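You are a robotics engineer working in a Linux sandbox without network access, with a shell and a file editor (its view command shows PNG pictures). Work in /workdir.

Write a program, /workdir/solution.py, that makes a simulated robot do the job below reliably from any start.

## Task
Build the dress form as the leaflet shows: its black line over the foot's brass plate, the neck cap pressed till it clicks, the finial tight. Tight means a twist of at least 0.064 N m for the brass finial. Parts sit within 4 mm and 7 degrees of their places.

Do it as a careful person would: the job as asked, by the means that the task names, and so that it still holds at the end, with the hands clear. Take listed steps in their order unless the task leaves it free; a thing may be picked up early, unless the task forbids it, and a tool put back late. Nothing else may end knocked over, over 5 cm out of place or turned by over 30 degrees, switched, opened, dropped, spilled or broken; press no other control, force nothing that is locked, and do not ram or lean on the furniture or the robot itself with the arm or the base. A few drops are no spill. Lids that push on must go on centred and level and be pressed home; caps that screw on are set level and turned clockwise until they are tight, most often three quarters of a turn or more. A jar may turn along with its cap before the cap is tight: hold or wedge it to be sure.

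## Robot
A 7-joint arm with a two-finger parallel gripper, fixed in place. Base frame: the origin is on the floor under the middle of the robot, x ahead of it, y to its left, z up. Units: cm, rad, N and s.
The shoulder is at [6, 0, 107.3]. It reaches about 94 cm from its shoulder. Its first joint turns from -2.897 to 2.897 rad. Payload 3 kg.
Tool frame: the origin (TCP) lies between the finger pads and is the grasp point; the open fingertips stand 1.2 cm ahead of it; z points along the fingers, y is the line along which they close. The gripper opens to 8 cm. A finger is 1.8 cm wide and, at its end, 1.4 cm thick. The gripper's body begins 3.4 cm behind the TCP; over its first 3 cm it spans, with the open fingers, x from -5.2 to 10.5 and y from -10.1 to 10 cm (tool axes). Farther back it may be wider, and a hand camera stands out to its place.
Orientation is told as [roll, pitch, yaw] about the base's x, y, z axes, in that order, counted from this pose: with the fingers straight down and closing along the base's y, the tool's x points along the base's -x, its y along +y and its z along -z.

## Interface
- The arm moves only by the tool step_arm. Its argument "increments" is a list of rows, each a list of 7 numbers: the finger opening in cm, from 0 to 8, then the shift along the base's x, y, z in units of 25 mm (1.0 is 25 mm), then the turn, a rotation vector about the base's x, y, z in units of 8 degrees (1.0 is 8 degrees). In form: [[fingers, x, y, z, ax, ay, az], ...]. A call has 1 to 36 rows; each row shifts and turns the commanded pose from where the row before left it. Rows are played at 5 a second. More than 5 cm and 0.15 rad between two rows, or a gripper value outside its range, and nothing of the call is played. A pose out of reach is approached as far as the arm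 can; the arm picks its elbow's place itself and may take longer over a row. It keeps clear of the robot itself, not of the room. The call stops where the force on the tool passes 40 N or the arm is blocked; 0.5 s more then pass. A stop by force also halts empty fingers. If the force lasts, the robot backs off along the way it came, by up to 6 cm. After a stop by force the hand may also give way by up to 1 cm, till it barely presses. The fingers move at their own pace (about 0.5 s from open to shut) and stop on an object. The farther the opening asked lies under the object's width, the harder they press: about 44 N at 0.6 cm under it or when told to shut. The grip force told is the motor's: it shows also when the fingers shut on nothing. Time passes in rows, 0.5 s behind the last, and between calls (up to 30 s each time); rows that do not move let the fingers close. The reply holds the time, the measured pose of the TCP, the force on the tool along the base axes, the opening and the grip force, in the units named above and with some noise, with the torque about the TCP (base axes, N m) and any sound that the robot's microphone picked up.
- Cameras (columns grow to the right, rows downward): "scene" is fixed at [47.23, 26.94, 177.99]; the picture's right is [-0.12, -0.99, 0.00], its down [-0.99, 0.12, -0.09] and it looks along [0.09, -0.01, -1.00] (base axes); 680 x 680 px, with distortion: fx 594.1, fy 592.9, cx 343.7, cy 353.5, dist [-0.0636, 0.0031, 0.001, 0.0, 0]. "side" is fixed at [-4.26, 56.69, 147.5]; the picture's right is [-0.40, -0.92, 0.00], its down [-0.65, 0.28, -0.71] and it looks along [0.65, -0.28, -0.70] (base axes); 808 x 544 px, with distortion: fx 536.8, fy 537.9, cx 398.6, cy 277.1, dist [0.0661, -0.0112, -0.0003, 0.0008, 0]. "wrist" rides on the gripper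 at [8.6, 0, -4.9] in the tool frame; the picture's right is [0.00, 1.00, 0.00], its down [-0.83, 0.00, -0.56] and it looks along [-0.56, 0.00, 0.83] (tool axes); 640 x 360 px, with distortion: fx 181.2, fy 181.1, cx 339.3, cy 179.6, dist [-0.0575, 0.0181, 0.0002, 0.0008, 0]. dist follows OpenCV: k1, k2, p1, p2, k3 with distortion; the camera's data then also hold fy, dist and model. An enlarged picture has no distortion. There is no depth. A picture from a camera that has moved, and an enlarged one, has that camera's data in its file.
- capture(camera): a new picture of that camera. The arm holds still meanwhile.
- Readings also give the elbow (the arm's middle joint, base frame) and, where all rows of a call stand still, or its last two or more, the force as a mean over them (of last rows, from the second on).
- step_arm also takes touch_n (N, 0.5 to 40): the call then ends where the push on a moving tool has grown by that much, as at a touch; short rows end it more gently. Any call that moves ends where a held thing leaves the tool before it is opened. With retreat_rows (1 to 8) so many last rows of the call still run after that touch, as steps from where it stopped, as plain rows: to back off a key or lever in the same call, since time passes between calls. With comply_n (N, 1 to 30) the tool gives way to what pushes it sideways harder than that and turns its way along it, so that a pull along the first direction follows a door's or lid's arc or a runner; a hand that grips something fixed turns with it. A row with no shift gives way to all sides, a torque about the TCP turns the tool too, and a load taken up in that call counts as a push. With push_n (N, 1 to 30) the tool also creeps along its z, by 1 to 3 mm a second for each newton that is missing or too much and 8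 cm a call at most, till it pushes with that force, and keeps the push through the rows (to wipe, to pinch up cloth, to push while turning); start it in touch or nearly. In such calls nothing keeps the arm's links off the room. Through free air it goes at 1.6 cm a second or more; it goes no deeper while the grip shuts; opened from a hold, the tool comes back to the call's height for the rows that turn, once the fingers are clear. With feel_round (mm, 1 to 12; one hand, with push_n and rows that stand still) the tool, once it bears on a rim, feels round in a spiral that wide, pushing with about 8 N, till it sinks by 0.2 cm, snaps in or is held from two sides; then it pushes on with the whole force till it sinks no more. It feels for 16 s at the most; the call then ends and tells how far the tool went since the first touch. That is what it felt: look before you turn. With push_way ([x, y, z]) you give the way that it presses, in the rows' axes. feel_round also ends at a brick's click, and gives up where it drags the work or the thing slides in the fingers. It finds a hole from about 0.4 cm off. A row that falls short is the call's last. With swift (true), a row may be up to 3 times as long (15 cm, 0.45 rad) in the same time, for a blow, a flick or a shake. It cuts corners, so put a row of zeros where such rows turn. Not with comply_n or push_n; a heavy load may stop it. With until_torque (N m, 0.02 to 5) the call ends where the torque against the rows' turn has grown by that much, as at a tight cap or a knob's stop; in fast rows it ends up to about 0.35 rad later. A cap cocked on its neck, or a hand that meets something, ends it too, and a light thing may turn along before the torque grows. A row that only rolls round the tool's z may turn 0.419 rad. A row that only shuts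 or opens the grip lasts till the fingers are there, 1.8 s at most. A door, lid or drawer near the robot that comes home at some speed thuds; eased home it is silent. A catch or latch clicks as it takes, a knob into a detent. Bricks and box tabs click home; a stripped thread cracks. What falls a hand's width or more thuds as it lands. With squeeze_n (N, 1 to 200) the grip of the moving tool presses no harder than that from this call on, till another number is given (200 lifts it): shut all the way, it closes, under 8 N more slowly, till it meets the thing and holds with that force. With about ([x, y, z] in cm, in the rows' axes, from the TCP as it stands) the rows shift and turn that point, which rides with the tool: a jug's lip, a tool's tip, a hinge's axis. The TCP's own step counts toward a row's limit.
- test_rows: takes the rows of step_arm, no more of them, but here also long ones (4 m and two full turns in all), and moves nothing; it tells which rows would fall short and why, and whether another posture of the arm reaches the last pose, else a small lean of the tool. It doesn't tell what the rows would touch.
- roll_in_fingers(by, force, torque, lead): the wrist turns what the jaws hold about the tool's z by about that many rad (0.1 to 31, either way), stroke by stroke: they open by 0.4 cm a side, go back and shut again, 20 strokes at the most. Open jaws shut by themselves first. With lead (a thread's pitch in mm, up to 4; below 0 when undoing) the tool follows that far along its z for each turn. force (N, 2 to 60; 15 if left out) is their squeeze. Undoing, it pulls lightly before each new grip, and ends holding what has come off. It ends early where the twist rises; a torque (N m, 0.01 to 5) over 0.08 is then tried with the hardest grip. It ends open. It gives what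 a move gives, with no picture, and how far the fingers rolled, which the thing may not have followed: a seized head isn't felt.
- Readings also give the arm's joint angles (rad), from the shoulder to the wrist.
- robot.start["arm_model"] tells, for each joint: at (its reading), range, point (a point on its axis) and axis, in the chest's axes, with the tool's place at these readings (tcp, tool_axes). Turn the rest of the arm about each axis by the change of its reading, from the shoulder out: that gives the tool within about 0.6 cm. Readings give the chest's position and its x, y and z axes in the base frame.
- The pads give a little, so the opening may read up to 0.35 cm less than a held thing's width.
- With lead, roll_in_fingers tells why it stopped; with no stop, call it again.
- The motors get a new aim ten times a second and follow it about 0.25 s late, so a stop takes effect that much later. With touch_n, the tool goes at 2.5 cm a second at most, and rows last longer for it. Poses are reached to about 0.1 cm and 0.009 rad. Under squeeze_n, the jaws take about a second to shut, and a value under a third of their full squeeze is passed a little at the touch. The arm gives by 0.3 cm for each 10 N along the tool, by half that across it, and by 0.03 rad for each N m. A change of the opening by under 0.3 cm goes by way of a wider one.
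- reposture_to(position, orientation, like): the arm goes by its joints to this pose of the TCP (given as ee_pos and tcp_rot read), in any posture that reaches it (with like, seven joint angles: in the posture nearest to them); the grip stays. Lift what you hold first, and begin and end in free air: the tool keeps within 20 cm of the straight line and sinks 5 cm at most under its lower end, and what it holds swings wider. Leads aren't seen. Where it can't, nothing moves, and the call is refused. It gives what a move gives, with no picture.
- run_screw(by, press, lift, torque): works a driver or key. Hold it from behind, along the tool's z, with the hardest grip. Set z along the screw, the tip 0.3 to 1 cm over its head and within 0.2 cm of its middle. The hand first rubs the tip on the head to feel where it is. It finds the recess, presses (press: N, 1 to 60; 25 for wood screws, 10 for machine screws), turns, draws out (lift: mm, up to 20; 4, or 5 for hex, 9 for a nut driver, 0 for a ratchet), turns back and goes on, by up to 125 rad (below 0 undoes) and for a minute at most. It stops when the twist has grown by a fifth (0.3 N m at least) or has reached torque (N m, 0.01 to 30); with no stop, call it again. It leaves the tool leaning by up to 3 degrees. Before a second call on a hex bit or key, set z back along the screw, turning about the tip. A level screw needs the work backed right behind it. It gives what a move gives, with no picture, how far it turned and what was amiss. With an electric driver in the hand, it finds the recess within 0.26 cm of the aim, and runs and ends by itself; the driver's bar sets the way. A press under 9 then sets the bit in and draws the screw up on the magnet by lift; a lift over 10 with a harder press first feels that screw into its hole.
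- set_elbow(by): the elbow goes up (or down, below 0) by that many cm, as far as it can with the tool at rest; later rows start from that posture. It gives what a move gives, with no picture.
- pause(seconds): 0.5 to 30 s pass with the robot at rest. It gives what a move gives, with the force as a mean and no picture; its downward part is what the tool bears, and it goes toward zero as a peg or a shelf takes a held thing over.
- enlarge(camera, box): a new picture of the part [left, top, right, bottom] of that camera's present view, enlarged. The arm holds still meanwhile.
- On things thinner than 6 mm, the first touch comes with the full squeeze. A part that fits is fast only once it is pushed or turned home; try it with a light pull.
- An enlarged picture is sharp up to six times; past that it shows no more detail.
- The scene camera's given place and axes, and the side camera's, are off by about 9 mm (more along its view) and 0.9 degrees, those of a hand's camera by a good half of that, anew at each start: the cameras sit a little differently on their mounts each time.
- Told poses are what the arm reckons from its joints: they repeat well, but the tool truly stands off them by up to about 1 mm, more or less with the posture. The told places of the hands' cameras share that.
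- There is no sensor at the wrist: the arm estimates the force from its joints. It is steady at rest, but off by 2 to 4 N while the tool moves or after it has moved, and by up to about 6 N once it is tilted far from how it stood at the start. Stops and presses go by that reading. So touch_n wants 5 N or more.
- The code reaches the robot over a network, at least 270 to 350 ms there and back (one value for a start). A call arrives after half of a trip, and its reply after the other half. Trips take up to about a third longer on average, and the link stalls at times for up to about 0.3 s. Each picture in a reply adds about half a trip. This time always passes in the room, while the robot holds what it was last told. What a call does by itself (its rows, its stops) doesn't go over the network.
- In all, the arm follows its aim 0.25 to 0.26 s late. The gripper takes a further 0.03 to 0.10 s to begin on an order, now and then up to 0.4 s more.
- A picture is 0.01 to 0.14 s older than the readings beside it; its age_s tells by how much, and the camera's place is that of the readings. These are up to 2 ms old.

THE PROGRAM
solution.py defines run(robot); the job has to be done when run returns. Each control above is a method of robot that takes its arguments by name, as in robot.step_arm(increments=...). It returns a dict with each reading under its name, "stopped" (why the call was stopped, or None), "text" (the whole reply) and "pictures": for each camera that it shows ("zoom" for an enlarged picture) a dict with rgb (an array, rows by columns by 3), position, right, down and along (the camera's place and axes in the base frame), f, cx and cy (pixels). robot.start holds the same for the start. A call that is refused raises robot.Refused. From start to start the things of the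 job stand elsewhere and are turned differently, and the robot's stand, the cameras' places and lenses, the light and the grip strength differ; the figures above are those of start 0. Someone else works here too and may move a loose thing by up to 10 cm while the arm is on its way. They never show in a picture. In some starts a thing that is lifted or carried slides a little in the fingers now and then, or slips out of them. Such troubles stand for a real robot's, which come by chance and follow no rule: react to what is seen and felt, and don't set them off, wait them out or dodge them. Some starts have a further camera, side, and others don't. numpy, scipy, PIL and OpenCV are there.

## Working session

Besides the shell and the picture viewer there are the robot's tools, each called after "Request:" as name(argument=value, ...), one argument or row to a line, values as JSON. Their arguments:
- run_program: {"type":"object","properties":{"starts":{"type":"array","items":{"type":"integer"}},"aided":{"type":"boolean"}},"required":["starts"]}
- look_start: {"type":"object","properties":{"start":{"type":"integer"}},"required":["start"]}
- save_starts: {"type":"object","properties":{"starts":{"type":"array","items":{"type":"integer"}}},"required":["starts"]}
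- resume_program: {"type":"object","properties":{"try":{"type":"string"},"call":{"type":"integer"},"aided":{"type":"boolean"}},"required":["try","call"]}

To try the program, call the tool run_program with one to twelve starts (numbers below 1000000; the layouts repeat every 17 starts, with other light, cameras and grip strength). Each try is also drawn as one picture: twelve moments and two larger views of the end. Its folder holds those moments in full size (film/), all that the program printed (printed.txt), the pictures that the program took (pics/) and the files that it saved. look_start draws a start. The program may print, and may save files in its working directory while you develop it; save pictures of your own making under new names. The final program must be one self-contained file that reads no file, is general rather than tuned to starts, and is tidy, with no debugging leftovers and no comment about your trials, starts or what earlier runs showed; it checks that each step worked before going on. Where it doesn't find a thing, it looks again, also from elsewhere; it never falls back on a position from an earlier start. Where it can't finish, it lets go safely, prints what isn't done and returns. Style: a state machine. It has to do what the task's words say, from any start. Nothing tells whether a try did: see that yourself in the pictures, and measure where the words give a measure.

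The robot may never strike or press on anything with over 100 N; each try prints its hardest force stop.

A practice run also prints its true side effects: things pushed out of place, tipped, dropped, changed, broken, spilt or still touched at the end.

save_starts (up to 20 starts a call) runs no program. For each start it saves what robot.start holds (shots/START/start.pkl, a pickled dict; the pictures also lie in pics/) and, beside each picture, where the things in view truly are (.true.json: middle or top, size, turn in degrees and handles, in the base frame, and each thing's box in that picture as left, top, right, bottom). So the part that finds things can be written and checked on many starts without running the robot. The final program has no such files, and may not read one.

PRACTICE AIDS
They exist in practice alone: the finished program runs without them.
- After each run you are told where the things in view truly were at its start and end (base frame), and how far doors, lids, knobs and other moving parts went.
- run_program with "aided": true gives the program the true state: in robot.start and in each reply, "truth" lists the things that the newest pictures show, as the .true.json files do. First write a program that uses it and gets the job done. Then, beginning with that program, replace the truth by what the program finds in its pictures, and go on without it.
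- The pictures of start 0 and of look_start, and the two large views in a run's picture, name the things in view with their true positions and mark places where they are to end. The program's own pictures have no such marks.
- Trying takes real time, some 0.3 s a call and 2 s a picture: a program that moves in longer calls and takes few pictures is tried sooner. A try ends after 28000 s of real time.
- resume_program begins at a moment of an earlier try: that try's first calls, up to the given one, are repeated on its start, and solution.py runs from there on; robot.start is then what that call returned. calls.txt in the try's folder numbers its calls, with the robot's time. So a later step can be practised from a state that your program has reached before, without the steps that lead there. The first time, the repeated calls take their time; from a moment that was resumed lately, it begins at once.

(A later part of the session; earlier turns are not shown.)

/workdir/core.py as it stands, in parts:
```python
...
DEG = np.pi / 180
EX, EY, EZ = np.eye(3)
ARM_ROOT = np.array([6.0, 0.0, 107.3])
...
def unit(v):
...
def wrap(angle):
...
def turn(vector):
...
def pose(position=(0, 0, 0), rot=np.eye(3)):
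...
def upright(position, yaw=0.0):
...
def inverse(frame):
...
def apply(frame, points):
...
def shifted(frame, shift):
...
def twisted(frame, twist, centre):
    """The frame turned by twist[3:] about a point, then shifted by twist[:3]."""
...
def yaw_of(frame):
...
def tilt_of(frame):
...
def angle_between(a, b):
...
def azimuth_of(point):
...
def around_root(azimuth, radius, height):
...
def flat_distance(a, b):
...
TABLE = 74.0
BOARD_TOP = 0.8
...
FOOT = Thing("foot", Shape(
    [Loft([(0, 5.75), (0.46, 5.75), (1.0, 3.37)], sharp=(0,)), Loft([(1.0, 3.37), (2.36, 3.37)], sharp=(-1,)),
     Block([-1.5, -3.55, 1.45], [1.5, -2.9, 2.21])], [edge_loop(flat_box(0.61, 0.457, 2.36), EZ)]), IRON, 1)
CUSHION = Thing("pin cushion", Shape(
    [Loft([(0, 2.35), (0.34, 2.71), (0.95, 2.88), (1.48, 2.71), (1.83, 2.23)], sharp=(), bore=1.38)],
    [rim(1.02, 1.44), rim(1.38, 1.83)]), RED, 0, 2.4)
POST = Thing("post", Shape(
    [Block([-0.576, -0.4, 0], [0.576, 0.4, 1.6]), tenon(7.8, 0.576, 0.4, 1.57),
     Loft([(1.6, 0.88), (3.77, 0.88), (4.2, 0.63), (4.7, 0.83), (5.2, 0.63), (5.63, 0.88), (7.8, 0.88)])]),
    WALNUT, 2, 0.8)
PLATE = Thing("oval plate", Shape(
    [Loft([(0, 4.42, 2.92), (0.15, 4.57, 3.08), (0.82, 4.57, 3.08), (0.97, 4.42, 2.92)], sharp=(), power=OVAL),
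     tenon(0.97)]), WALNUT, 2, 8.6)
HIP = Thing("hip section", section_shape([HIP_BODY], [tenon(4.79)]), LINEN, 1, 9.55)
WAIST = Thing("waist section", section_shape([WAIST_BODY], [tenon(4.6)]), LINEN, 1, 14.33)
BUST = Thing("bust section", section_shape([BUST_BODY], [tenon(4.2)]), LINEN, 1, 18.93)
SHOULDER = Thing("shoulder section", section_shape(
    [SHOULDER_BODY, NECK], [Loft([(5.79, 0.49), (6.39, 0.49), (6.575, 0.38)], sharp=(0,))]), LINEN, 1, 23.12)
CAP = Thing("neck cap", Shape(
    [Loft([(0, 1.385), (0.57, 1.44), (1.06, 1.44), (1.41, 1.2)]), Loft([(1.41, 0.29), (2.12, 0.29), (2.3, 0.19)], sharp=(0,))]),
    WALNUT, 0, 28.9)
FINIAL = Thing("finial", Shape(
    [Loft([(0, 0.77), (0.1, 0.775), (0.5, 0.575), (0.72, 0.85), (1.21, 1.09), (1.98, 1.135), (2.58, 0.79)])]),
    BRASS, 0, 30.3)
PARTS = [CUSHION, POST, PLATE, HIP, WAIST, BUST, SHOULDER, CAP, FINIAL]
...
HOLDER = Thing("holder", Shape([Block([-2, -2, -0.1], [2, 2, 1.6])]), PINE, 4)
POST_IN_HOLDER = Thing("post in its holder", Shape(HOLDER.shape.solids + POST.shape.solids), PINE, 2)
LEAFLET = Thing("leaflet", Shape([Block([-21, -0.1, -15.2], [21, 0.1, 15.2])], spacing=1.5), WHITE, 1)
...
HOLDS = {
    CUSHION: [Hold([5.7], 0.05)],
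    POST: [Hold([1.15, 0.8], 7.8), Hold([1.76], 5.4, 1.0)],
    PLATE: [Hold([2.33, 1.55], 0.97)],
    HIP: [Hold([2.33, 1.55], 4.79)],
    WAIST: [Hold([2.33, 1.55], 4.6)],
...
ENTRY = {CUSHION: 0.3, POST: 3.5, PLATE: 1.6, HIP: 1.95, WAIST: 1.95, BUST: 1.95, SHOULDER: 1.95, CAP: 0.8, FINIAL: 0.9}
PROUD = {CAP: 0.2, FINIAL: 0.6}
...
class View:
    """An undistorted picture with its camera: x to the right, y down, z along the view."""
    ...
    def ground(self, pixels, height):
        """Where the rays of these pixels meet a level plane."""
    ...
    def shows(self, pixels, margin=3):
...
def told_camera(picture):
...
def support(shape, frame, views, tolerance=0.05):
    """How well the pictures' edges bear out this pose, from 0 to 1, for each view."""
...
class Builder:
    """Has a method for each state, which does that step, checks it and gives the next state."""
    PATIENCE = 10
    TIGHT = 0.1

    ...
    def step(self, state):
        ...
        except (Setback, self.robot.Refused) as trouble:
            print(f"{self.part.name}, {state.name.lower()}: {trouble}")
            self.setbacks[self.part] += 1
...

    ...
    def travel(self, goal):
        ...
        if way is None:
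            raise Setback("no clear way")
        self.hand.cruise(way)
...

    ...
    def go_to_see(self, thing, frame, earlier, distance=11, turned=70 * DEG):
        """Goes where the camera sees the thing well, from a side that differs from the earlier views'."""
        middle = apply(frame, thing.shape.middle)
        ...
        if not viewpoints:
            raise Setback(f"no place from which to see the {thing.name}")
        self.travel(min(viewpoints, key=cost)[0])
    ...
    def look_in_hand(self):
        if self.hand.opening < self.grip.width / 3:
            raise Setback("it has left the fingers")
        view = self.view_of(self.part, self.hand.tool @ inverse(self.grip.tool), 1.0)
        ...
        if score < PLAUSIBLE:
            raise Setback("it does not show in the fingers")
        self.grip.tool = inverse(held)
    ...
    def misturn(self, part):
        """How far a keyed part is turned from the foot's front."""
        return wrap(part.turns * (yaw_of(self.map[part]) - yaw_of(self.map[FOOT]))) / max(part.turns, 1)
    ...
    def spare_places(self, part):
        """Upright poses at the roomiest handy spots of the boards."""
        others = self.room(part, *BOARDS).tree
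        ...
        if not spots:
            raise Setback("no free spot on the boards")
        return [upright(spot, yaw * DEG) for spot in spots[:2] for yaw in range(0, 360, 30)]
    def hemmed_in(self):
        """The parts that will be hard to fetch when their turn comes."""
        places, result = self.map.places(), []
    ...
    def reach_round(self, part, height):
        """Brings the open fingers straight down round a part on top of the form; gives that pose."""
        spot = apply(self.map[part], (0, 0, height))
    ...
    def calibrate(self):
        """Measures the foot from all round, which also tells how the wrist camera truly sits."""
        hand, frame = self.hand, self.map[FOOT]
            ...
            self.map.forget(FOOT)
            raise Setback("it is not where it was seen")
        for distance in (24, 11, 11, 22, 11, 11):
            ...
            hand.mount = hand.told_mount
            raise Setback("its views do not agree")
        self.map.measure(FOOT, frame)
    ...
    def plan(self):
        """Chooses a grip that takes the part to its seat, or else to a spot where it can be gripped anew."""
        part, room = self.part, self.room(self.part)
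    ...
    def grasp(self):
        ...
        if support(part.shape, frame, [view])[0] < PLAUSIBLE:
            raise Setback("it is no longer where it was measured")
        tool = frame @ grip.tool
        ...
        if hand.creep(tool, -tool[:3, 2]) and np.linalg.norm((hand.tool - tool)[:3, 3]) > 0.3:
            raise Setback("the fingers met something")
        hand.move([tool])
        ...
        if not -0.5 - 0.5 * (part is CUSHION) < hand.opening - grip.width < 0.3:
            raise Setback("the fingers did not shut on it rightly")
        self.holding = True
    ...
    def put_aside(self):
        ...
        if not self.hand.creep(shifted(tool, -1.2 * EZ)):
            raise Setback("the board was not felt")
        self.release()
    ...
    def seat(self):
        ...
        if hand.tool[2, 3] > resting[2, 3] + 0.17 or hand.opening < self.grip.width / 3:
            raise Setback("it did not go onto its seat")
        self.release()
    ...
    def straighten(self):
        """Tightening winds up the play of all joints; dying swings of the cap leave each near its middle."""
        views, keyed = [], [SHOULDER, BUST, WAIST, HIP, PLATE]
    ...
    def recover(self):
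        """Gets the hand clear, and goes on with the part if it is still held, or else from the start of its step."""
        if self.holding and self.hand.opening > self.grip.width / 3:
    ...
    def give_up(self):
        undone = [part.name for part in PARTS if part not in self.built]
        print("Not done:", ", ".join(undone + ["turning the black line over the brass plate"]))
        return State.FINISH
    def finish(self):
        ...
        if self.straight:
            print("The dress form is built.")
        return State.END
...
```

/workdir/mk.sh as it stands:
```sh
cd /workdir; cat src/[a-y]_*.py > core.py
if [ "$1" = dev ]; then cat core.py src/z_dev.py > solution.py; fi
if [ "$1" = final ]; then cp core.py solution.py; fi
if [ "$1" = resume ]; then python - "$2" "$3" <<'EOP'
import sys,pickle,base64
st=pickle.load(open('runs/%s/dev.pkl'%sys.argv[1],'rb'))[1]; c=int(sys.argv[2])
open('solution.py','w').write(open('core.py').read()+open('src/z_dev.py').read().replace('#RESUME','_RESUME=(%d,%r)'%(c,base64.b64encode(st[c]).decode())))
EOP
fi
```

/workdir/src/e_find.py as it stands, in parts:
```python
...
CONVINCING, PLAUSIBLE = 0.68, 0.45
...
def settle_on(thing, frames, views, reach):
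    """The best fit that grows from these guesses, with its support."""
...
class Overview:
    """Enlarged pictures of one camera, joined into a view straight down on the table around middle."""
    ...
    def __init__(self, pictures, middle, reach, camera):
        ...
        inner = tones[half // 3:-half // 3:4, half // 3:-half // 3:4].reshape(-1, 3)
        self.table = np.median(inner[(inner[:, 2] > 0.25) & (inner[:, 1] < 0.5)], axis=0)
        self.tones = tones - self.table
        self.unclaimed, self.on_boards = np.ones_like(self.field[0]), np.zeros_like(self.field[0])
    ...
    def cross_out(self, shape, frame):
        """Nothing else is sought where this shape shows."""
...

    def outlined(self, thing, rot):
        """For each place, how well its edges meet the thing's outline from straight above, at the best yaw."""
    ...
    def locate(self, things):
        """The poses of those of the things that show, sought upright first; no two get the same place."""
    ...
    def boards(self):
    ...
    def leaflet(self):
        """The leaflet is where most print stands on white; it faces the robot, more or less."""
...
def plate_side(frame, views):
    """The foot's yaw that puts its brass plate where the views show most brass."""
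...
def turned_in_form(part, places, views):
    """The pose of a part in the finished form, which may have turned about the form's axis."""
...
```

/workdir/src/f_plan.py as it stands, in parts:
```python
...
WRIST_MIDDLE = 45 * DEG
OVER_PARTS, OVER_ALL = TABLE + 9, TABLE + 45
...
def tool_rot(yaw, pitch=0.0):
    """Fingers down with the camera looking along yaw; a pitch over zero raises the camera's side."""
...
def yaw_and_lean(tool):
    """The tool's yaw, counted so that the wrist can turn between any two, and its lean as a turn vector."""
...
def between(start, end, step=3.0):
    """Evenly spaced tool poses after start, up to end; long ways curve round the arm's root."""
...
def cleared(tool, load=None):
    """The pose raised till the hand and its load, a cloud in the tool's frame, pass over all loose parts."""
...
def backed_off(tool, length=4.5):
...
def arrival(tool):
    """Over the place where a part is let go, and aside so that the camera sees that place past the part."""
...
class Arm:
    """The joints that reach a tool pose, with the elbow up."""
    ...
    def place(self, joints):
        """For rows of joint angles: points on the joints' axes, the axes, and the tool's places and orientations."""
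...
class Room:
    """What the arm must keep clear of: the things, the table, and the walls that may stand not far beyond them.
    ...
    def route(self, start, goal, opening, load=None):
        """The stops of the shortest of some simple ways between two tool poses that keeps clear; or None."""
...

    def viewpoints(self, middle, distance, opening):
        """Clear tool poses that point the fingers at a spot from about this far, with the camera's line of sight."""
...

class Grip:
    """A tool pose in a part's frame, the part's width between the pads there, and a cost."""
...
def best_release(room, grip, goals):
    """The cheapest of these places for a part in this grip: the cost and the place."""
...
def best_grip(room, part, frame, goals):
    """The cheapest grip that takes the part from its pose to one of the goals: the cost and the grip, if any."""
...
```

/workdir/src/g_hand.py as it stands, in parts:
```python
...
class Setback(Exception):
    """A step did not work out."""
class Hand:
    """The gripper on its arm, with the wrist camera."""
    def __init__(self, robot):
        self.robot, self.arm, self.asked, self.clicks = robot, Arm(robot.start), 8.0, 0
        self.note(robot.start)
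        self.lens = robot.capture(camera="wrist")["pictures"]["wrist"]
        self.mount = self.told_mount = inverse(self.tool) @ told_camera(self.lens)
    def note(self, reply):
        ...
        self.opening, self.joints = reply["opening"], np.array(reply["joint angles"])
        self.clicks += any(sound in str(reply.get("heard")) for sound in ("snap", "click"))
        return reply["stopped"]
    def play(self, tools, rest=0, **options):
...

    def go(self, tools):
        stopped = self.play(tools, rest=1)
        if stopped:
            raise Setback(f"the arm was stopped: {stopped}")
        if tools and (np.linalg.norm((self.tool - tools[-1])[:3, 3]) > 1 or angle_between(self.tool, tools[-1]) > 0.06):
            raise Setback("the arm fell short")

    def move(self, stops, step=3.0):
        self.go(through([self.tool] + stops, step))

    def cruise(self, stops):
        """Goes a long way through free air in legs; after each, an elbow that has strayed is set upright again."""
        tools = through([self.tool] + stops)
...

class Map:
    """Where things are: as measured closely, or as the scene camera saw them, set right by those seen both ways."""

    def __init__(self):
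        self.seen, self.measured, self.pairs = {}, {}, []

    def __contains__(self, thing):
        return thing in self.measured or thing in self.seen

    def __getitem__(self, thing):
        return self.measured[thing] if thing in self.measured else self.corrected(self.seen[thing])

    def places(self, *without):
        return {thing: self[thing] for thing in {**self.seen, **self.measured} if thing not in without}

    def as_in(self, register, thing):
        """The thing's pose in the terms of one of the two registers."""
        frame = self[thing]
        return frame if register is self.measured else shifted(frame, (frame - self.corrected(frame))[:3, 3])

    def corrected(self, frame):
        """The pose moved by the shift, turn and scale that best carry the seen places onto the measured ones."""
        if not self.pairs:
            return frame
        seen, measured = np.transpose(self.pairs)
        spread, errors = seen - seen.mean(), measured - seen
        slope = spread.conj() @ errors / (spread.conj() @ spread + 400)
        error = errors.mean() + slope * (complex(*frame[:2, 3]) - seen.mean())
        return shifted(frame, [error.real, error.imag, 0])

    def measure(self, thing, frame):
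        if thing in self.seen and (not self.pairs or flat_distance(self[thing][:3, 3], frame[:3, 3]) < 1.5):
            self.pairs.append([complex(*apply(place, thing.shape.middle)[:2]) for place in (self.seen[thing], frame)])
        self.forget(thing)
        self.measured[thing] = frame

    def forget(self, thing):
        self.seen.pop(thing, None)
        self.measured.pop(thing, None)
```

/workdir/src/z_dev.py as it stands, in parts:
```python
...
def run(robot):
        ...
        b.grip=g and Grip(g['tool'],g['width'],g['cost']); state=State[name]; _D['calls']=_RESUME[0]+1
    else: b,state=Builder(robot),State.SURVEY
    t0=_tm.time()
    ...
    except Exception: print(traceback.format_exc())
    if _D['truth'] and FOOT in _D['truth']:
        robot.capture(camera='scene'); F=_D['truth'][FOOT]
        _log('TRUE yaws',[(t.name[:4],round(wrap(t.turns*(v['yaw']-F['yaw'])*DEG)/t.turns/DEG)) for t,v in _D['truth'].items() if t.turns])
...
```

```bash
cd /workdir && cat > src/h_states.py <<'EOF'

# ---------------------------------------------------------------- the state machine

State = enum.Enum("State", "START SEEK CALIBRATE CHOOSE INSPECT PLAN GRASP CARRY PUT_ASIDE SEAT REFIND PRESS SCREW "
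                           "VERIFY STRAIGHTEN RECOVER GIVE_UP FINISH END")


class Builder:
    """Has a method for each state, which does that step, checks it and gives the next state."""
    PATIENCE = 12
    TIGHT = 0.1

    def __init__(self, robot):
        self.robot, self.hand, self.map = robot, Hand(robot), Map()
        scene = robot.start["pictures"]["scene"]
        self.middle = View(scene).ground([scene["cx"], scene["cy"]], TABLE)
        self.built, self.awkward, self.fastened, self.straight = [], [], set(), False
        self.part, self.grip, self.goal, self.holding, self.staging = FOOT, None, None, False, False
        self.last_place, self.searches, self.false_finds = self.middle, 0, []
        self.visits = collections.Counter()

    def step(self, state):
        self.visits[state, self.part] += 1
        if self.visits[state, self.part] > self.PATIENCE:
            return State.GIVE_UP
        try:
            return getattr(self, state.name.lower())()
        except (Setback, self.robot.Refused) as trouble:
            print(f"{self.part.name}, {state.name.lower()}: {trouble}")
            return {State.GIVE_UP: State.FINISH, State.FINISH: State.END}.get(state, State.RECOVER)

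    # ---- going about and looking

    def room(self, *without):
        return Room(self.hand.arm, self.map.places(*without))

    def load(self):
        return apply(inverse(self.grip.tool), self.part.shape.cloud) if self.holding else None

    def travel(self, goal):
        load = self.load()
        way = self.room().route(cleared(self.hand.tool, load), cleared(goal, load), max(self.hand.opening, self.hand.asked), load)
        if way is None:
            raise Setback("no clear way")
        self.hand.cruise(way)
        if not np.allclose(way[-1], goal):
            self.hand.move([goal])

    def go_high(self, azimuth, radius, pitch=0.0):
        self.travel(pose(around_root(azimuth, radius, OVER_ALL), tool_rot(azimuth, pitch)))

    def view_of(self, thing, frame, margin):
        view = self.hand.look(apply(frame, thing.shape.cloud), margin)
        view.covers += [(other.shape, place) for other, place in self.map.places(thing, LEAFLET, *BOARDS).items()
                        if flat_distance(place[:3, 3], frame[:3, 3]) < 25]
        if self.holding and thing is not self.part:
            view.covers.append((self.part.shape, view.tool @ inverse(self.grip.tool)))
        return view

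    def go_to_see(self, thing, frame, earlier, distance):
        """Goes where the camera sees the thing well, from a side that differs from the earlier views'."""
        middle = apply(frame, thing.shape.middle)
        sights = [unit(middle - view.eye) for view in earlier]
        line_seen = thing.line is None or any(abs(sight @ frame[:3, 1]) > 0.4 for sight in sights)

        def cost(viewpoint):
            tool, sight = viewpoint
            sameness = sum(max(70 * DEG - abs(wrap(np.arctan2(*sight[:2]) - np.arctan2(*old[:2]))), 0) for old in sights)
            way = np.linalg.norm((tool - self.hand.tool)[:3, 3]) / 30 + abs(yaw_and_lean(tool)[0] - yaw_and_lean(self.hand.tool)[0]) / 4
            edge_on = 0 if line_seen else max(0.55 - abs(sight @ frame[:3, 1]), 0)
            return 4 * sameness + way + 8 * edge_on + 4 * abs(sight[2] + 0.72) + np.linalg.norm(tool[:3, 3] - middle) / 10

        if not self.holding:
            self.hand.asked = 8.0
        for more in (0, 10, 20):
            viewpoints = self.room(thing).viewpoints(middle, distance + more, self.load())
            if viewpoints:
                return self.travel(min(viewpoints, key=cost)[0])
        raise Setback(f"no place from which to see the {thing.name}")

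    def examine(self, thing, reach):
        """Measures the thing, within reach of its place on the map, from two sides or more. Tells whether it is there."""
        frame, views = self.map[thing], []
        for count in range(1, 5):
            self.go_to_see(thing, frame, views, 11 if reach < 5 else 24)
            views.append(self.view_of(thing, frame, reach + 0.5))
            score, found = recognise(thing, frame, views[::-1], reach)
            sure = score > CONVINCING - 0.05 * (count - 2)
            if score > PLAUSIBLE:
                frame, reach = found, 1.0
                if thing.line is not None:
                    frame, margin = rightway(thing, frame, views)
                    sure &= margin > 0.8
            if count > 1 and (sure or score < PLAUSIBLE):
                break
        if sure:
            self.map.measure(thing, frame)
        return sure

    def look_in_hand(self):
        if self.hand.opening < self.grip.width / 3:
            raise Setback("it has left the fingers")
        view = self.view_of(self.part, self.hand.tool @ inverse(self.grip.tool), 1.0)
        score, held = in_hand(self.part, inverse(self.grip.tool), view)
        if score < PLAUSIBLE:
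            raise Setback("it does not show in the fingers")
        self.grip.tool = inverse(held)

    def overview(self):
        """An overview from a place that the present search has not used yet, and whether the scene camera took it."""
        count, self.searches = self.searches % 8, self.searches + 1
        azimuth = azimuth_of(self.middle)
        if count in (0, 2):
            self.go_high(min(azimuth + (count - 1) * 90 * DEG, 150 * DEG), 35)
            tiles = [self.robot.enlarge(camera="scene", box=[left, top, left + 236, top + 236])["pictures"]["zoom"]
                     for left, top in itertools.product((0, 222, 444), repeat=2)]
            return Overview(tiles, self.middle, 64, told_camera(tiles[0])), True
        spot = self.last_place if count == 1 else around_root(azimuth + (0, -22, 22, -40, 40)[count - 3] * DEG, 64, TABLE)
        self.hand.asked = 8.0
        self.go_high(azimuth_of(spot), np.clip(flat_distance(spot, ARM_ROOT) - 6, 35, 62), 12 * DEG)
        tiles = [self.hand.enlarge([left, top, left + 160, top + 90]) for left, top in itertools.product((190, 330), (60, 135, 210))]
        return Overview([picture for picture, _ in tiles], spot, 30, tiles[0][1] @ self.hand.mount), False

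    # ---- where parts are to go

    def misturn(self, part):
        """How far a keyed part is turned from the foot's front."""
        return wrap(part.turns * (yaw_of(self.map[part]) - yaw_of(self.map[FOOT]))) / max(part.turns, 1)

    def base(self):
        return [thing for thing in self.built if thing is not CUSHION][-1]

    def next_part(self):
        return next((part for part in PARTS if part not in self.built), None)

    def seats(self, part):
        """The part's poses on the form as it stands."""
        base = self.base()
        yaw = yaw_of(self.map[FOOT]) + self.misturn(base) - np.clip(self.misturn(base), -DEG, DEG)
        axis = apply(self.map[base], (0, 0, base.shape.high[2] - 1))
        spot = [axis[0], axis[1], self.map[base][2, 3] + part.seat - base.seat]
        return [upright(spot, yaw + spin) for spin in np.linspace(0, 2 * np.pi, part.turns or 24, endpoint=False)]

    def sits(self, part):
        offset = inverse(self.seats(part)[0]) @ self.map[part]
        turned = abs(self.misturn(part) - self.misturn(self.base())) if part.turns else 0
        return (np.hypot(*offset[:2, 3]) < 0.28 and abs(offset[2, 3]) < PROUD.get(part, 0) + 0.25
                and tilt_of(offset) < 7 * DEG and turned < 10 * DEG)

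    def spare_places(self, part):
        """Upright poses at the roomiest handy spots of the boards."""
        others, foot = self.room(part, *BOARDS).tree, self.map[FOOT][:3, 3]

        def merit(spot):
            radius = flat_distance(spot, ARM_ROOT)
            return min(others.query(spot + 5 * EZ)[0], 14) + min(flat_distance(spot, foot), 24) / 2 - abs(radius - 58) / 4 - max(radius - 68, 0)

        ticks = np.linspace(-1, 1, 9) * (12 - part.shape.high[0])
        spots = [apply(self.map[board], (x, y, 0)) * [1, 1, 0] + (TABLE + BOARD_TOP) * EZ
                 for board in BOARDS if board in self.map for x in ticks for y in ticks]
        spots = sorted((spot for spot in spots if others.query(spot + 2 * EZ)[0] > part.shape.high[0] + 2), key=merit)
        if not spots:
            raise Setback("no free spot on the boards")
        return [upright(spot, yaw * DEG) for spot in spots[-2:] for yaw in range(0, 360, 30)]

    def hemmed_in(self):
        """The parts that will be hard to fetch when their turn comes."""
        places, result = self.map.places(), []
        for part in PARTS:
            frame = places.pop(part, None)
            if part is not POST and frame is not None and best_grip(Room(self.hand.arm, places), part, frame, self.seats(part))[0] > 3:
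                result.append(part)
            places[part] = self.seats(part)[0]
        return result

    # ---- the fingers

    def release(self):
        self.hand.open(self.grip.opening)
        if self.holding:
            self.map.measured[self.part] = self.hand.tool @ inverse(self.grip.tool)
        self.holding = False
        self.hand.move([backed_off(self.hand.tool)], 1.5)

    def reach_round(self, part, height):
        """Brings the open fingers straight down round a part on top of the form; gives that pose."""
        spot = apply(self.map[part], (0, 0, height))
        tool = pose(spot, tool_rot(azimuth_of(spot) + WRIST_MIDDLE))
        self.grip = Grip(inverse(self.map[part]) @ tool, HOLDS[part][0].widths[0], 0)
        self.hand.asked = self.grip.opening
        self.travel(backed_off(tool))
        self.hand.close_in(tool)
        return tool

    def clasp(self):
        self.hand.shut(12 if self.part is CUSHION else 40)
        if not -0.5 - 0.5 * (self.part is CUSHION) < self.hand.opening - self.grip.width < 0.3:
            raise Setback("the fingers did not shut on it rightly")

    # ---- the states

    def start(self):
        self.hand.move([pose(around_root(azimuth_of(self.hand.tool[:3, 3]), 38, 112), self.hand.tool[:3, :3])])
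        return State.SEEK

    def seek(self):
        """Takes one overview and looks in it for the part, and for all else that is not where the map has it."""
        overview, from_scene = self.overview()
        register = self.map.seen if from_scene else self.map.measured
        if from_scene:
            register.update(overview.leaflet() if LEAFLET not in self.map else {})
            register.update({board: frame for board, frame in overview.boards().items() if board not in self.map})
        missing = [thing for thing in [FOOT, *PARTS] if thing not in self.map]
        for thing, frame in [*self.map.places(*BOARDS).items(), *((self.part, frame) for frame in self.false_finds)]:
            frame = self.map.as_seen(frame) if from_scene else frame
            if from_scene and thing in PARTS and thing not in [self.part, *self.built] and not overview.shows(thing, frame):
                missing.append(thing)
            else:
                overview.cross_out(thing.shape, frame)
        found = overview.locate([POST_IN_HOLDER if thing is POST and HOLDER not in self.map else thing
                                 for thing in missing if from_scene or thing is self.part])
        if POST_IN_HOLDER in found:
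            found[POST] = found[HOLDER] = found.pop(POST_IN_HOLDER)
        for thing, frame in found.items():
            self.map.forget(thing)
            register[thing] = frame
        if self.part not in self.map or (LEAFLET not in self.map and self.searches < 3):
            return State.SEEK
        return State.CALIBRATE if self.part is FOOT else State.INSPECT

    def calibrate(self):
        """Measures the foot from all round, which also tells how the wrist camera truly sits."""
        hand, frame = self.hand, self.map[FOOT]
        self.go_high(azimuth_of(frame[:3, 3]), max(flat_distance(frame[:3, 3], ARM_ROOT) - 20, 35))
        views = [self.view_of(FOOT, frame, 5)]
        score, frame = recognise(FOOT, frame, views, 5)
        if score < PLAUSIBLE:
            self.map.forget(FOOT)
            raise Setback("it is not where it was seen")
        for distance in (24, 11, 11, 22, 11, 11):
            self.map.measure(FOOT, frame)
            self.go_to_see(FOOT, frame, views[1:], distance)
            views.append(self.view_of(FOOT, frame, 2))
            frame = upright(frame[:3, 3] * [1, 1, 0] + TABLE * EZ, plate_side(frame, views))
            frame, hand.mount = calibrate(FOOT.shape, frame, views, hand.told_mount, hand.mount)
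        if support(FOOT.shape, frame, views).min() < PLAUSIBLE:
            hand.mount = hand.told_mount
            raise Setback("its views do not agree")
        self.map.measure(FOOT, frame)
        self.built, self.searches = [FOOT], 0
        self.awkward = self.hemmed_in()
        return State.CHOOSE

    def choose(self):
        if not self.built:
            self.part = FOOT
            return State.CALIBRATE if FOOT in self.map else State.SEEK
        if self.next_part() is None:
            return State.VERIFY
        self.staging = bool(self.awkward)
        self.part = self.awkward[0] if self.staging else self.next_part()
        return State.INSPECT if self.part in self.map else State.SEEK

    def inspect(self):
        """Measures the part, and goes on by where it is: still to be fetched, to be fastened, or in its place."""
        part, frame = self.part, self.map[self.part]
        if not self.examine(part, 2.5):
            self.map.forget(part)
            if self.searches:
                self.false_finds.append(frame)
            else:
                self.last_place = frame[:3, 3]
            raise Setback("it is not where it was thought to be")
        self.searches, self.false_finds = 0, []
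        if part is not self.next_part() or not self.sits(part):
            return State.PLAN
        proud = self.map[part][2, 3] - self.seats(part)[0][2, 3]
        if part in PROUD and (part not in self.fastened or proud > 0.25):
            return State.PRESS if part is CAP else State.SCREW
        self.built.append(part)
        return State.CHOOSE

    def plan(self):
        """Chooses a grip that takes the part to its seat, or else to a spot where it can be gripped anew."""
        part, room = self.part, self.room(self.part)
        options = [] if self.staging else [(*best_grip(room, part, self.map[part], self.seats(part)), False)]
        if part is not POST and (self.staging or options[0][0] > 4):
            cost, grip = best_grip(room, part, self.map[part], self.spare_places(part))
            options.append((cost + 2, grip, True))
        _, self.grip, self.staging = min(options, key=lambda option: option[0])
        if self.grip is not None:
            return State.GRASP
        if part in self.awkward:
            self.awkward.remove(part)
        else:
            neighbours = [other for other in PARTS if other in self.map and other not in [part, POST, *self.built]]
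            self.awkward = sorted(neighbours, key=lambda other: flat_distance(self.map[other][:3, 3], self.map[part][:3, 3]))[:1]
        return State.CHOOSE

    def grasp(self):
        hand, part, grip, frame = self.hand, self.part, self.grip, self.map[self.part]
        hand.asked = grip.opening
        self.travel(backed_off(frame @ grip.tool))
        view = self.view_of(part, frame, 1.0)
        frame = fit(part.shape, frame, [view], [0.05, 0.05, 0.03, 0.01, 0.01, 0.02], 0.15)
        if support(part.shape, frame, [view])[0] < PLAUSIBLE:
            raise Setback("it is no longer where it was measured")
        tool = frame @ grip.tool
        hand.move([backed_off(tool, 3.0)])
        if hand.creep(tool, -tool[:3, 2]) and np.linalg.norm((hand.tool - tool)[:3, 3]) > 0.3:
            raise Setback("the fingers met something")
        self.clasp()
        self.holding = True
        self.map.forget(part)
        hand.move([shifted(hand.tool, (ENTRY[part] + 1.5) * EZ)], 0.8)
        return State.CARRY

    def carry(self):
        self.look_in_hand()
        goals = self.spare_places(self.part) if self.staging else self.seats(self.part)
        cost, self.goal = best_release(self.room(), self.grip, goals)
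        if cost == np.inf:
            self.staging = True
            raise Setback("it cannot be let go there in this grip")
        self.travel(arrival(self.goal @ self.grip.tool))
        return State.PUT_ASIDE if self.staging else State.SEAT

    def put_aside(self):
        self.look_in_hand()
        tool = self.goal @ self.grip.tool
        self.hand.move([shifted(tool, 4 * EZ), shifted(tool, 1.0 * EZ)], 1.5)
        if not self.hand.creep(shifted(tool, -1.2 * EZ)):
            raise Setback("the board was not felt")
        self.release()
        self.awkward = [part for part in self.awkward if part is not self.part]
        return State.CHOOSE

    def seat(self):
        hand, part, base = self.hand, self.part, self.base()
        self.look_in_hand()
        view = self.view_of(base, self.map[base], 1.0)
        frame = fit(base.shape, self.map[base], [view], [0.15, 0.15, 0.01, 0.003, 0.003, 0.02], 0.2)
        if support(base.shape, frame, [view])[0] < PLAUSIBLE:
            return State.REFIND
        self.map.measured[base] = frame
        self.goal = min(self.seats(part), key=lambda seat: angle_between(seat, self.goal))
        tool = self.goal @ self.grip.tool
        resting, hover = shifted(tool, PROUD.get(part, 0) * EZ), shifted(tool, (ENTRY[part] + 0.35) * EZ)
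        hand.move([shifted(hover, 2.5 * EZ)])
        hand.close_in(hover)
        hand.creep(shifted(resting, -0.5 * EZ))
        if hand.tool[2, 3] > resting[2, 3] + 0.17 and hand.opening > self.grip.width / 3:
            hand.press(10, feel_round=4)
        if hand.tool[2, 3] > resting[2, 3] + 0.17 or hand.opening < self.grip.width / 3:
            raise Setback("it did not go onto its seat")
        self.release()
        return State.INSPECT

    def refind(self):
        """The form's top is not where it was measured: the form has been moved, or has lost that part."""
        base, before = self.base(), self.map[self.base()]
        if self.examine(base, 11) and abs((self.map[base] - before)[2, 3]) < 0.5:
            spin = wrap(base.turns * (yaw_of(self.map[base]) - yaw_of(before))) / max(base.turns, 1)
            twist = np.r_[(self.map[base] - before)[:2, 3], 0, 0, 0, spin if abs(spin) > 6 * DEG else 0]
            self.map.measured.update({thing: twisted(self.map[thing], twist, before[:3, 3]) for thing in self.built if thing is not base})
        elif base is FOOT:
            raise Setback("the foot is not to be seen")
        else:
            self.built.remove(base)
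            self.staging = True
        return State.CARRY

    def press(self):
        self.reach_round(CAP, 1.4)
        self.clasp()
        self.hand.clicked = False
        for force in (24, 30):
            if not self.hand.clicked:
                self.hand.press(force)
        if self.hand.clicked or self.visits[State.PRESS, CAP] > 1:
            self.fastened.add(CAP)
        self.release()
        return State.INSPECT

    def screw(self):
        tool = self.reach_round(FINIAL, 1.7)
        for _ in range(8):
            tight = self.hand.screw(8, self.TIGHT)
            tool[2, 3] = self.hand.tool[2, 3]
            if tight:
                self.fastened.add(FINIAL)
                break
            self.hand.move([tool])
        self.release()
        return State.INSPECT

    def verify(self):
        """Measures how far each oval part of the finished form is turned from the brass plate."""
        views, keyed = [], [SHOULDER, BUST, WAIST, HIP, PLATE]
        for _ in range(2):
            self.go_to_see(BUST, self.map[BUST], views, 20)
            views.append(self.hand.look(np.concatenate([apply(self.map[part], part.shape.cloud) for part in keyed]), 0.5))
        for part in keyed:
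            self.map.measured[part] = turned_in_form(part, self.map.places(), views)
        self.straight = max(abs(self.misturn(part)) for part in keyed) < 4 * DEG
        return State.FINISH if self.straight else State.STRAIGHTEN

    def straighten(self):
        """Tightening winds up the play of all joints; dying swings of the cap leave each near its middle."""
        self.reach_round(CAP, 1.5)
        self.clasp()
        start, misturn = self.hand.tool, self.misturn(SHOULDER)
        for swing in (13, -10, 7, -4.5, 2, 0):
            self.hand.move([pose(start[:3, 3], turn((swing * DEG - misturn) * EZ) @ start[:3, :3])])
        self.release()
        return State.VERIFY

    def recover(self):
        """Gets the hand clear, and goes on with the part if it is still held, or else from the start of its step."""
        if self.holding and self.hand.opening > self.grip.width / 3:
            self.hand.move([shifted(self.hand.tool, 3 * EZ)], 1.0)
            return State.CARRY
        if self.holding:
            self.holding, self.last_place = False, self.hand.tool[:3, 3]
        self.hand.open(max(self.hand.opening, self.grip.opening if self.grip else 0))
        self.hand.move([backed_off(self.hand.tool)], 1.5)
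        return State.CHOOSE

    def give_up(self):
        undone = [f"the {part.name}" for part in PARTS if part not in self.built]
        print("Not done:", ", ".join(undone + ["the black line over the brass plate"]))
        if self.holding:
            self.goal = best_release(self.room(), self.grip, self.spare_places(self.part))[1]
            self.travel(arrival(self.goal @ self.grip.tool))
            self.hand.creep(shifted(self.goal @ self.grip.tool, -3 * EZ))
            self.release()
        return State.FINISH

    def finish(self):
        self.go_high(azimuth_of(self.hand.tool[:3, 3]), 35)
        if self.straight:
            print("The dress form is built.")
        return State.END


def run(robot):
    builder, state = Builder(robot), State.START
    while state is not State.END:
        state = builder.step(state)
EOF
python - <<'EOF'
s=open('/workdir/src/g_hand.py').read()
s=s.replace("self.robot, self.arm, self.asked, self.clicks = robot, Arm(robot.start), 8.0, 0","self.robot, self.arm, self.asked, self.clicked = robot, Arm(robot.start), 8.0, False")
s=s.replace("self.clicks += any(","self.clicked |= any(")
old=s[s.index("    def go(self, tools):"):s.index("    def move(self, stops")]
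new='''    def go(self, tools):
        """Goes through the poses, and makes up for what it then lacks of the last."""
        for _ in range(3):
            stopped = self.play(tools, rest=1)
            if stopped:
                raise Setback(f"the arm was stopped: {stopped}")
            if not tools or (np.linalg.norm((self.tool - tools[-1])[:3, 3]) < 0.5 and angle_between(self.tool, tools[-1]) < 0.04):
                return
            tools = between(self.tool, tools[-1], 1.5)
        raise Setback("the arm fell short")

'''
s=s.replace(old,new)
old=s[s.index("class Map:"):]
new='''class Map:
    """Where things are: as measured closely, or as the scene camera saw them, set right by those seen both ways."""

    def __init__(self):
        self.seen, self.measured, self.pairs = {}, {}, {}

    def __contains__(self, thing):
        return thing in self.measured or thing in self.seen

    def __getitem__(self, thing):
        return self.measured[thing] if thing in self.measured else shifted(self.seen[thing], self.error(self.seen[thing]))

    def places(self, *without):
        return {thing: self[thing] for thing in {**self.seen, **self.measured} if thing not in without}

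    def error(self, frame):
        """What the scene camera is off by at this pose, by the shift, turn and scale that fit the pairs best."""
        if not self.pairs:
            return np.zeros(3)
        seen, measured = np.transpose(list(self.pairs.values()))
        spread, errors = seen - seen.mean(), measured - seen
        slope = spread.conj() @ errors / (spread.conj() @ spread + 400)
        error = errors.mean() + slope * (complex(*frame[:2, 3]) - seen.mean())
        return np.array([error.real, error.imag, 0])

    def as_seen(self, frame):
        return shifted(frame, -self.error(frame))

    def measure(self, thing, frame):
        if thing in self.seen:
            if not self.pairs or flat_distance(self[thing][:3, 3], frame[:3, 3]) < 1.5:
                self.pairs[thing] = [complex(*apply(place, thing.shape.middle)[:2]) for place in (self.seen[thing], frame)]
            if thing is not FOOT:
                del self.seen[thing]
        self.measured[thing] = frame

    def forget(self, thing):
        self.seen.pop(thing, None)
        self.measured.pop(thing, None)

'''
s=s.replace(old,new)
s=s.replace('''            if not self.pairs or flat_distance(self[thing][:3, 3], frame[:3, 3]) < 1.5:
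                self.pairs[thing] = [complex(*apply(place, thing.shape.middle)[:2]) for place in (self.seen[thing], frame)]
            if thing is not FOOT:
                del self.seen[thing]
''','''            if not self.pairs or flat_distance(self[thing][:3, 3], frame[:3, 3]) < 1.5:
                self.pairs[thing] = [complex(*apply(place, thing.shape.middle)[:2]) for place in (self.seen[thing], frame)]
''').replace('''        if thing in self.seen:
            if not self.pairs or flat_distance(self[thing][:3, 3], frame[:3, 3]) < 1.5:
                self.pairs[thing] = [complex(*apply(place, thing.shape.middle)[:2]) for place in (self.seen[thing], frame)]
''','''        if thing in self.seen and (not self.pairs or flat_distance(self[thing][:3, 3], frame[:3, 3]) < 1.5):
            self.pairs[thing] = [complex(*apply(place, thing.shape.middle)[:2]) for place in (self.seen[thing], frame)]
        else:
            self.seen.pop(thing, None)
''')
open('/workdir/src/g_hand.py','w').write(s)

s=open('/workdir/src/f_plan.py').read()
old=s[s.index("    def viewpoints("):s.index("class Grip:")]
new='''    def viewpoints(self, middle, distance, load):
        """Clear tool poses from which the camera sees a spot about this far ahead, past a load; with its lines of sight."""
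        rots = [tool_rot(yaw * DEG, pitch * DEG) for yaw in range(0, 360, 15) for pitch in (12, 0, -15, -30)]
        aside = 0 if load is None else 6
        tools = [pose(middle - rot @ (aside, 0, distance + more), rot) for rot in rots for more in (0, 5)]
        tools = [tool for tool in tools if np.allclose(cleared(tool, load), tool)]
        if not tools:
            return []
        gaps, _, spare = self.gaps(tools, 8, load)
        eyes = np.array([apply(tool, (8.6, 0, -4.9)) for tool in tools])
        sights = middle + np.linspace(0.3, 0.9, 9)[:, None, None] * (eyes - middle)
        usable = (gaps > 0.9) & (spare > 0.1) & (self.tree.query(sights)[0].min(axis=0) > 1.5)
        return [(tool, unit(middle - eye)) for tool, eye, good in zip(tools, eyes, usable) if good]


'''
s=s.replace(old,new)
open('/workdir/src/f_plan.py','w').write(s)

s=open('/workdir/src/e_find.py').read()
s=s.replace('''    def outlined(self, thing, rot):''','''    def shows(self, thing, frame):
        return settle_on(thing, [frame], [self.view], 1.0)[0] > (PLAUSIBLE + CONVINCING) / 2

    def outlined(self, thing, rot):''')
s=s.replace('''        self.table = np.median(inner[(inner[:, 2] > 0.25) & (inner[:, 1] < 0.5)], axis=0)
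''','''        wood = (inner[:, 2] > 0.25) & (inner[:, 1] < 0.5)
        self.table = np.median(inner[wood] if wood.any() else inner, axis=0)
''')
open('/workdir/src/e_find.py','w').write(s)
s=open('/workdir/src/z_dev.py').read()
s=s.replace("State.SURVEY","State.START")
s=s.replace("""    if _D['truth'] and FOOT in _D['truth']:
        robot.capture(camera='scene'); F=_D['truth'][FOOT]""","""    if _D['truth'] and FOOT in _D['truth']:
        F=_D['truth'][FOOT]""")
open('/workdir/src/z_dev.py','w').write(s)
EOF
sh mk.sh dev; python -c "import solution"
```

```text
(no output)
```

Request:
run_program(
  starts=[119,120,121,122],
  aided=true,
)

```text
start 119: the program ran to its end; ended at 3 s after 2 calls; force stops 0; side effects: none; picture: runs/016_start119/film.png
truly, at the start (base frame, cm): dress form foot middle [60.0, 36.6, 75.2], turned 71.0 degrees; pin cushion middle [53.7, 52.5, 75.7], turned -72.0 degrees; turned post middle [47.0, 48.9, 79.6], turned -45.0 degrees; oval plate middle [39.0, 61.2, 76.2], turned -147.0 degrees; hip section middle [82.1, 8.5, 78.2], turned -114.0 degrees; waist section middle [27.3, 41.8, 77.3], turned 155.0 degrees; bust section middle [71.5, 25.2, 77.9], turned 110.0 degrees; shoulder section middle [51.1, 68.6, 77.8], turned -102.0 degrees; neck cap middle [58.0, 10.2, 75.1], turned 83.0 degrees; brass finial middle [90.9, 21.5, 76.2], turned -8.0 degrees; dress form parts board middle [78.1, 17.8, 74.4], turned -46.0 degrees; dress form parts board middle [41.4, 54.6, 75.2], turned -45.0 degrees; dress form leaflet middle [80.3, 53.8, 87.3], turned -42.0 degrees
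truly, at the end (base frame, cm): dress form foot middle [60.0, 36.6, 75.2], turned 71.0 degrees; pin cushion middle [53.7, 52.5, 75.7], turned -72.0 degrees; turned post middle [47.0, 48.9, 79.6], turned -45.0 degrees; oval plate middle [39.0, 61.2, 76.2], turned -147.0 degrees; hip section middle [82.1, 8.5, 78.2], turned -114.0 degrees; waist section middle [27.3, 41.8, 77.3], turned 155.0 degrees; bust section middle [71.5, 25.2, 77.9], turned 110.0 degrees; shoulder section middle [51.1, 68.6, 77.8], turned -102.0 degrees; neck cap middle [58.0, 10.2, 75.1], turned 83.0 degrees; brass finial middle [90.9, 21.5, 76.2], turned -8.0 degrees
Traceback (most recent call last):
  File "solution.py", line 1738, in run
    _D['states'][_D['calls']]=_dump(b,state)
                              ~~~~~^^^^^^^^^
  File "solution.py", line 1725, in _dump
    _P(f).dump((state.name,d,{k:v for k,v in vars(b.hand).items() if k not in('robot','lens','arm')},vars(b.hand.arm),vars(b.map),b.grip and vars(b.grip))); return f.getvalue()
    ~~~~~~~~~~^^^^^^^^^^^^^^^^^^^^^^^^^^^^^^^^^^^^^^^^^^^^^^^^^^^^^^^^^^^^^^^^^^^^^^^^^^^^^^^^^^^^^^^^^^^^^^^^^^^^^^^^^^^^^^^^^^^^^^^^^^^^^^^^^^^^^^^^^^^^^
_pickle.PicklingError: Can't pickle <enum 'State'>: import of module '<run_path>' failed

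real 4 s, clock 3, calls 2

start 120: the program ran to its end; ended at 3 s after 2 calls; force stops 0; side effects: none; picture: runs/016_start120/film.png
truly, at the start (base frame, cm): dress form foot middle [60.1, 48.0, 75.2], turned -105.0 degrees; pin cushion middle [48.6, 36.5, 74.9], turned -23.0 degrees; turned post middle [43.6, 59.2, 79.6], turned -45.0 degrees; oval plate middle [19.0, 66.8, 76.2], turned 10.0 degrees; hip section middle [87.5, 26.1, 78.2], turned 5.0 degrees; waist section middle [49.0, 64.1, 78.1], turned -134.0 degrees; bust section middle [78.5, 16.2, 77.9], turned 130.0 degrees; shoulder section middle [34.9, 77.0, 78.1], turned -67.0 degrees; neck cap middle [59.2, 16.5, 75.1], turned -81.0 degrees; brass finial middle [76.4, 37.5, 76.2], turned 160.0 degrees; dress form parts board middle [38.0, 64.8, 75.2], turned -45.0 degrees
truly, at the end (base frame, cm): dress form foot middle [60.1, 48.0, 75.2], turned -105.0 degrees; pin cushion middle [48.6, 36.5, 74.9], turned -23.0 degrees; turned post middle [43.6, 59.2, 79.6], turned -45.0 degrees; oval plate middle [19.0, 66.8, 76.2], turned 10.0 degrees; hip section middle [87.5, 26.1, 78.2], turned 5.0 degrees; waist section middle [49.0, 64.1, 78.1], turned -134.0 degrees; bust section middle [78.5, 16.2, 77.9], turned 130.0 degrees; shoulder section middle [34.9, 77.0, 78.1], turned -67.0 degrees; neck cap middle [59.2, 16.5, 75.1], turned -81.0 degrees; brass finial middle [76.4, 37.5, 76.2], turned 160.0 degrees
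Traceback (most recent call last):
  File "solution.py", line 1738, in run
    _D['states'][_D['calls']]=_dump(b,state)
                              ~~~~~^^^^^^^^^
  File "solution.py", line 1725, in _dump
    _P(f).dump((state.name,d,{k:v for k,v in vars(b.hand).items() if k not in('robot','lens','arm')},vars(b.hand.arm),vars(b.map),b.grip and vars(b.grip))); return f.getvalue()
    ~~~~~~~~~~^^^^^^^^^^^^^^^^^^^^^^^^^^^^^^^^^^^^^^^^^^^^^^^^^^^^^^^^^^^^^^^^^^^^^^^^^^^^^^^^^^^^^^^^^^^^^^^^^^^^^^^^^^^^^^^^^^^^^^^^^^^^^^^^^^^^^^^^^^^^^
_pickle.PicklingError: Can't pickle <enum 'State'>: import of module '<run_path>' failed

real 2 s, clock 3, calls 2

start 121: the program ran to its end; ended at 2 s after 2 calls; force stops 0; side effects: none; picture: runs/016_start121/film.png
truly, at the start (base frame, cm): dress form foot middle [49.6, 27.8, 75.2], turned 24.0 degrees; pin cushion middle [39.9, 19.6, 74.9], turned -115.0 degrees; turned post middle [36.2, 38.0, 79.6], turned -41.0 degrees; oval plate middle [25.2, 57.0, 76.2], turned -79.0 degrees; hip section middle [85.4, 2.9, 78.1], turned 175.0 degrees; waist section middle [27.7, 24.8, 78.0], turned 5.0 degrees; bust section middle [72.8, -4.6, 77.9], turned 152.0 degrees; shoulder section middle [42.1, 47.5, 78.1], turned -54.0 degrees; neck cap middle [55.8, 16.4, 75.9], turned -118.0 degrees; brass finial middle [66.1, 22.0, 76.2], turned -19.0 degrees; dress form parts board middle [30.2, 43.3, 75.2], turned -41.0 degrees; dress form leaflet middle [69.0, 44.5, 87.3], turned -48.0 degrees
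truly, at the end (base frame, cm): dress form foot middle [49.6, 27.8, 75.2], turned 24.0 degrees; pin cushion middle [39.9, 19.6, 74.9], turned -115.0 degrees; turned post middle [36.2, 38.0, 79.6], turned -41.0 degrees; oval plate middle [25.2, 57.0, 76.2], turned -79.0 degrees; hip section middle [85.4, 2.9, 78.1], turned 175.0 degrees; waist section middle [27.7, 24.8, 78.0], turned 5.0 degrees; bust section middle [72.8, -4.6, 77.9], turned 152.0 degrees; shoulder section middle [42.1, 47.5, 78.1], turned -54.0 degrees; neck cap middle [55.8, 16.4, 75.9], turned -118.0 degrees; brass finial middle [66.1, 22.0, 76.2], turned -19.0 degrees; dress form parts board middle [30.2, 43.3, 75.2], turned -41.0 degrees
Traceback (most recent call last):
  File "solution.py", line 1738, in run
    _D['states'][_D['calls']]=_dump(b,state)
                              ~~~~~^^^^^^^^^
  File "solution.py", line 1725, in _dump
    _P(f).dump((state.name,d,{k:v for k,v in vars(b.hand).items() if k not in('robot','lens','arm')},vars(b.hand.arm),vars(b.map),b.grip and vars(b.grip))); return f.getvalue()
    ~~~~~~~~~~^^^^^^^^^^^^^^^^^^^^^^^^^^^^^^^^^^^^^^^^^^^^^^^^^^^^^^^^^^^^^^^^^^^^^^^^^^^^^^^^^^^^^^^^^^^^^^^^^^^^^^^^^^^^^^^^^^^^^^^^^^^^^^^^^^^^^^^^^^^^^
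_pickle.PicklingError: Can't pickle <enum 'State'>: import of module '<run_path>' failed

real 2 s, clock 2, calls 2

start 122: the program ran to its end; ended at 2 s after 2 calls; force stops 0; side effects: none; picture: runs/016_start122/film.png
truly, at the start (base frame, cm): dress form foot middle [52.2, 20.2, 75.2], turned -42.0 degrees; pin cushion middle [47.7, 39.9, 75.7], turned -115.0 degrees; turned post middle [40.1, 34.4, 79.6], turned -45.0 degrees; oval plate middle [15.7, 42.7, 76.2], turned -56.0 degrees; hip section middle [83.2, -0.1, 78.2], turned 37.0 degrees; waist section middle [29.3, 40.1, 78.1], turned 2.0 degrees; bust section middle [72.0, 8.5, 77.9], turned 40.0 degrees; shoulder section middle [33.3, 59.0, 78.1], turned -95.0 degrees; neck cap middle [56.9, 10.7, 75.6], turned -108.0 degrees; brass finial middle [58.2, -10.7, 75.4], turned 176.0 degrees; dress form parts board middle [71.2, 3.3, 74.4], turned -45.0 degrees
truly, at the end (base frame, cm): dress form foot middle [52.2, 20.2, 75.2], turned -42.0 degrees; pin cushion middle [47.7, 39.9, 75.7], turned -115.0 degrees; turned post middle [40.1, 34.4, 79.6], turned -45.0 degrees; oval plate middle [15.7, 42.7, 76.2], turned -56.0 degrees; hip section middle [83.2, -0.1, 78.2], turned 37.0 degrees; waist section middle [29.3, 40.1, 78.1], turned 2.0 degrees; bust section middle [72.0, 8.5, 77.9], turned 40.0 degrees; shoulder section middle [33.3, 59.0, 78.1], turned -95.0 degrees; neck cap middle [56.9, 10.7, 75.6], turned -108.0 degrees; brass finial middle [58.2, -10.7, 75.4], turned 176.0 degrees
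Traceback (most recent call last):
  File "solution.py", line 1738, in run
    _D['states'][_D['calls']]=_dump(b,state)
                              ~~~~~^^^^^^^^^
  File "solution.py", line 1725, in _dump
    _P(f).dump((state.name,d,{k:v for k,v in vars(b.hand).items() if k not in('robot','lens','arm')},vars(b.hand.arm),vars(b.map),b.grip and vars(b.grip))); return f.getvalue()
    ~~~~~~~~~~^^^^^^^^^^^^^^^^^^^^^^^^^^^^^^^^^^^^^^^^^^^^^^^^^^^^^^^^^^^^^^^^^^^^^^^^^^^^^^^^^^^^^^^^^^^^^^^^^^^^^^^^^^^^^^^^^^^^^^^^^^^^^^^^^^^^^^^^^^^^^
_pickle.PicklingError: Can't pickle <enum 'State'>: import of module '<run_path>' failed

real 4 s, clock 2, calls 2
```

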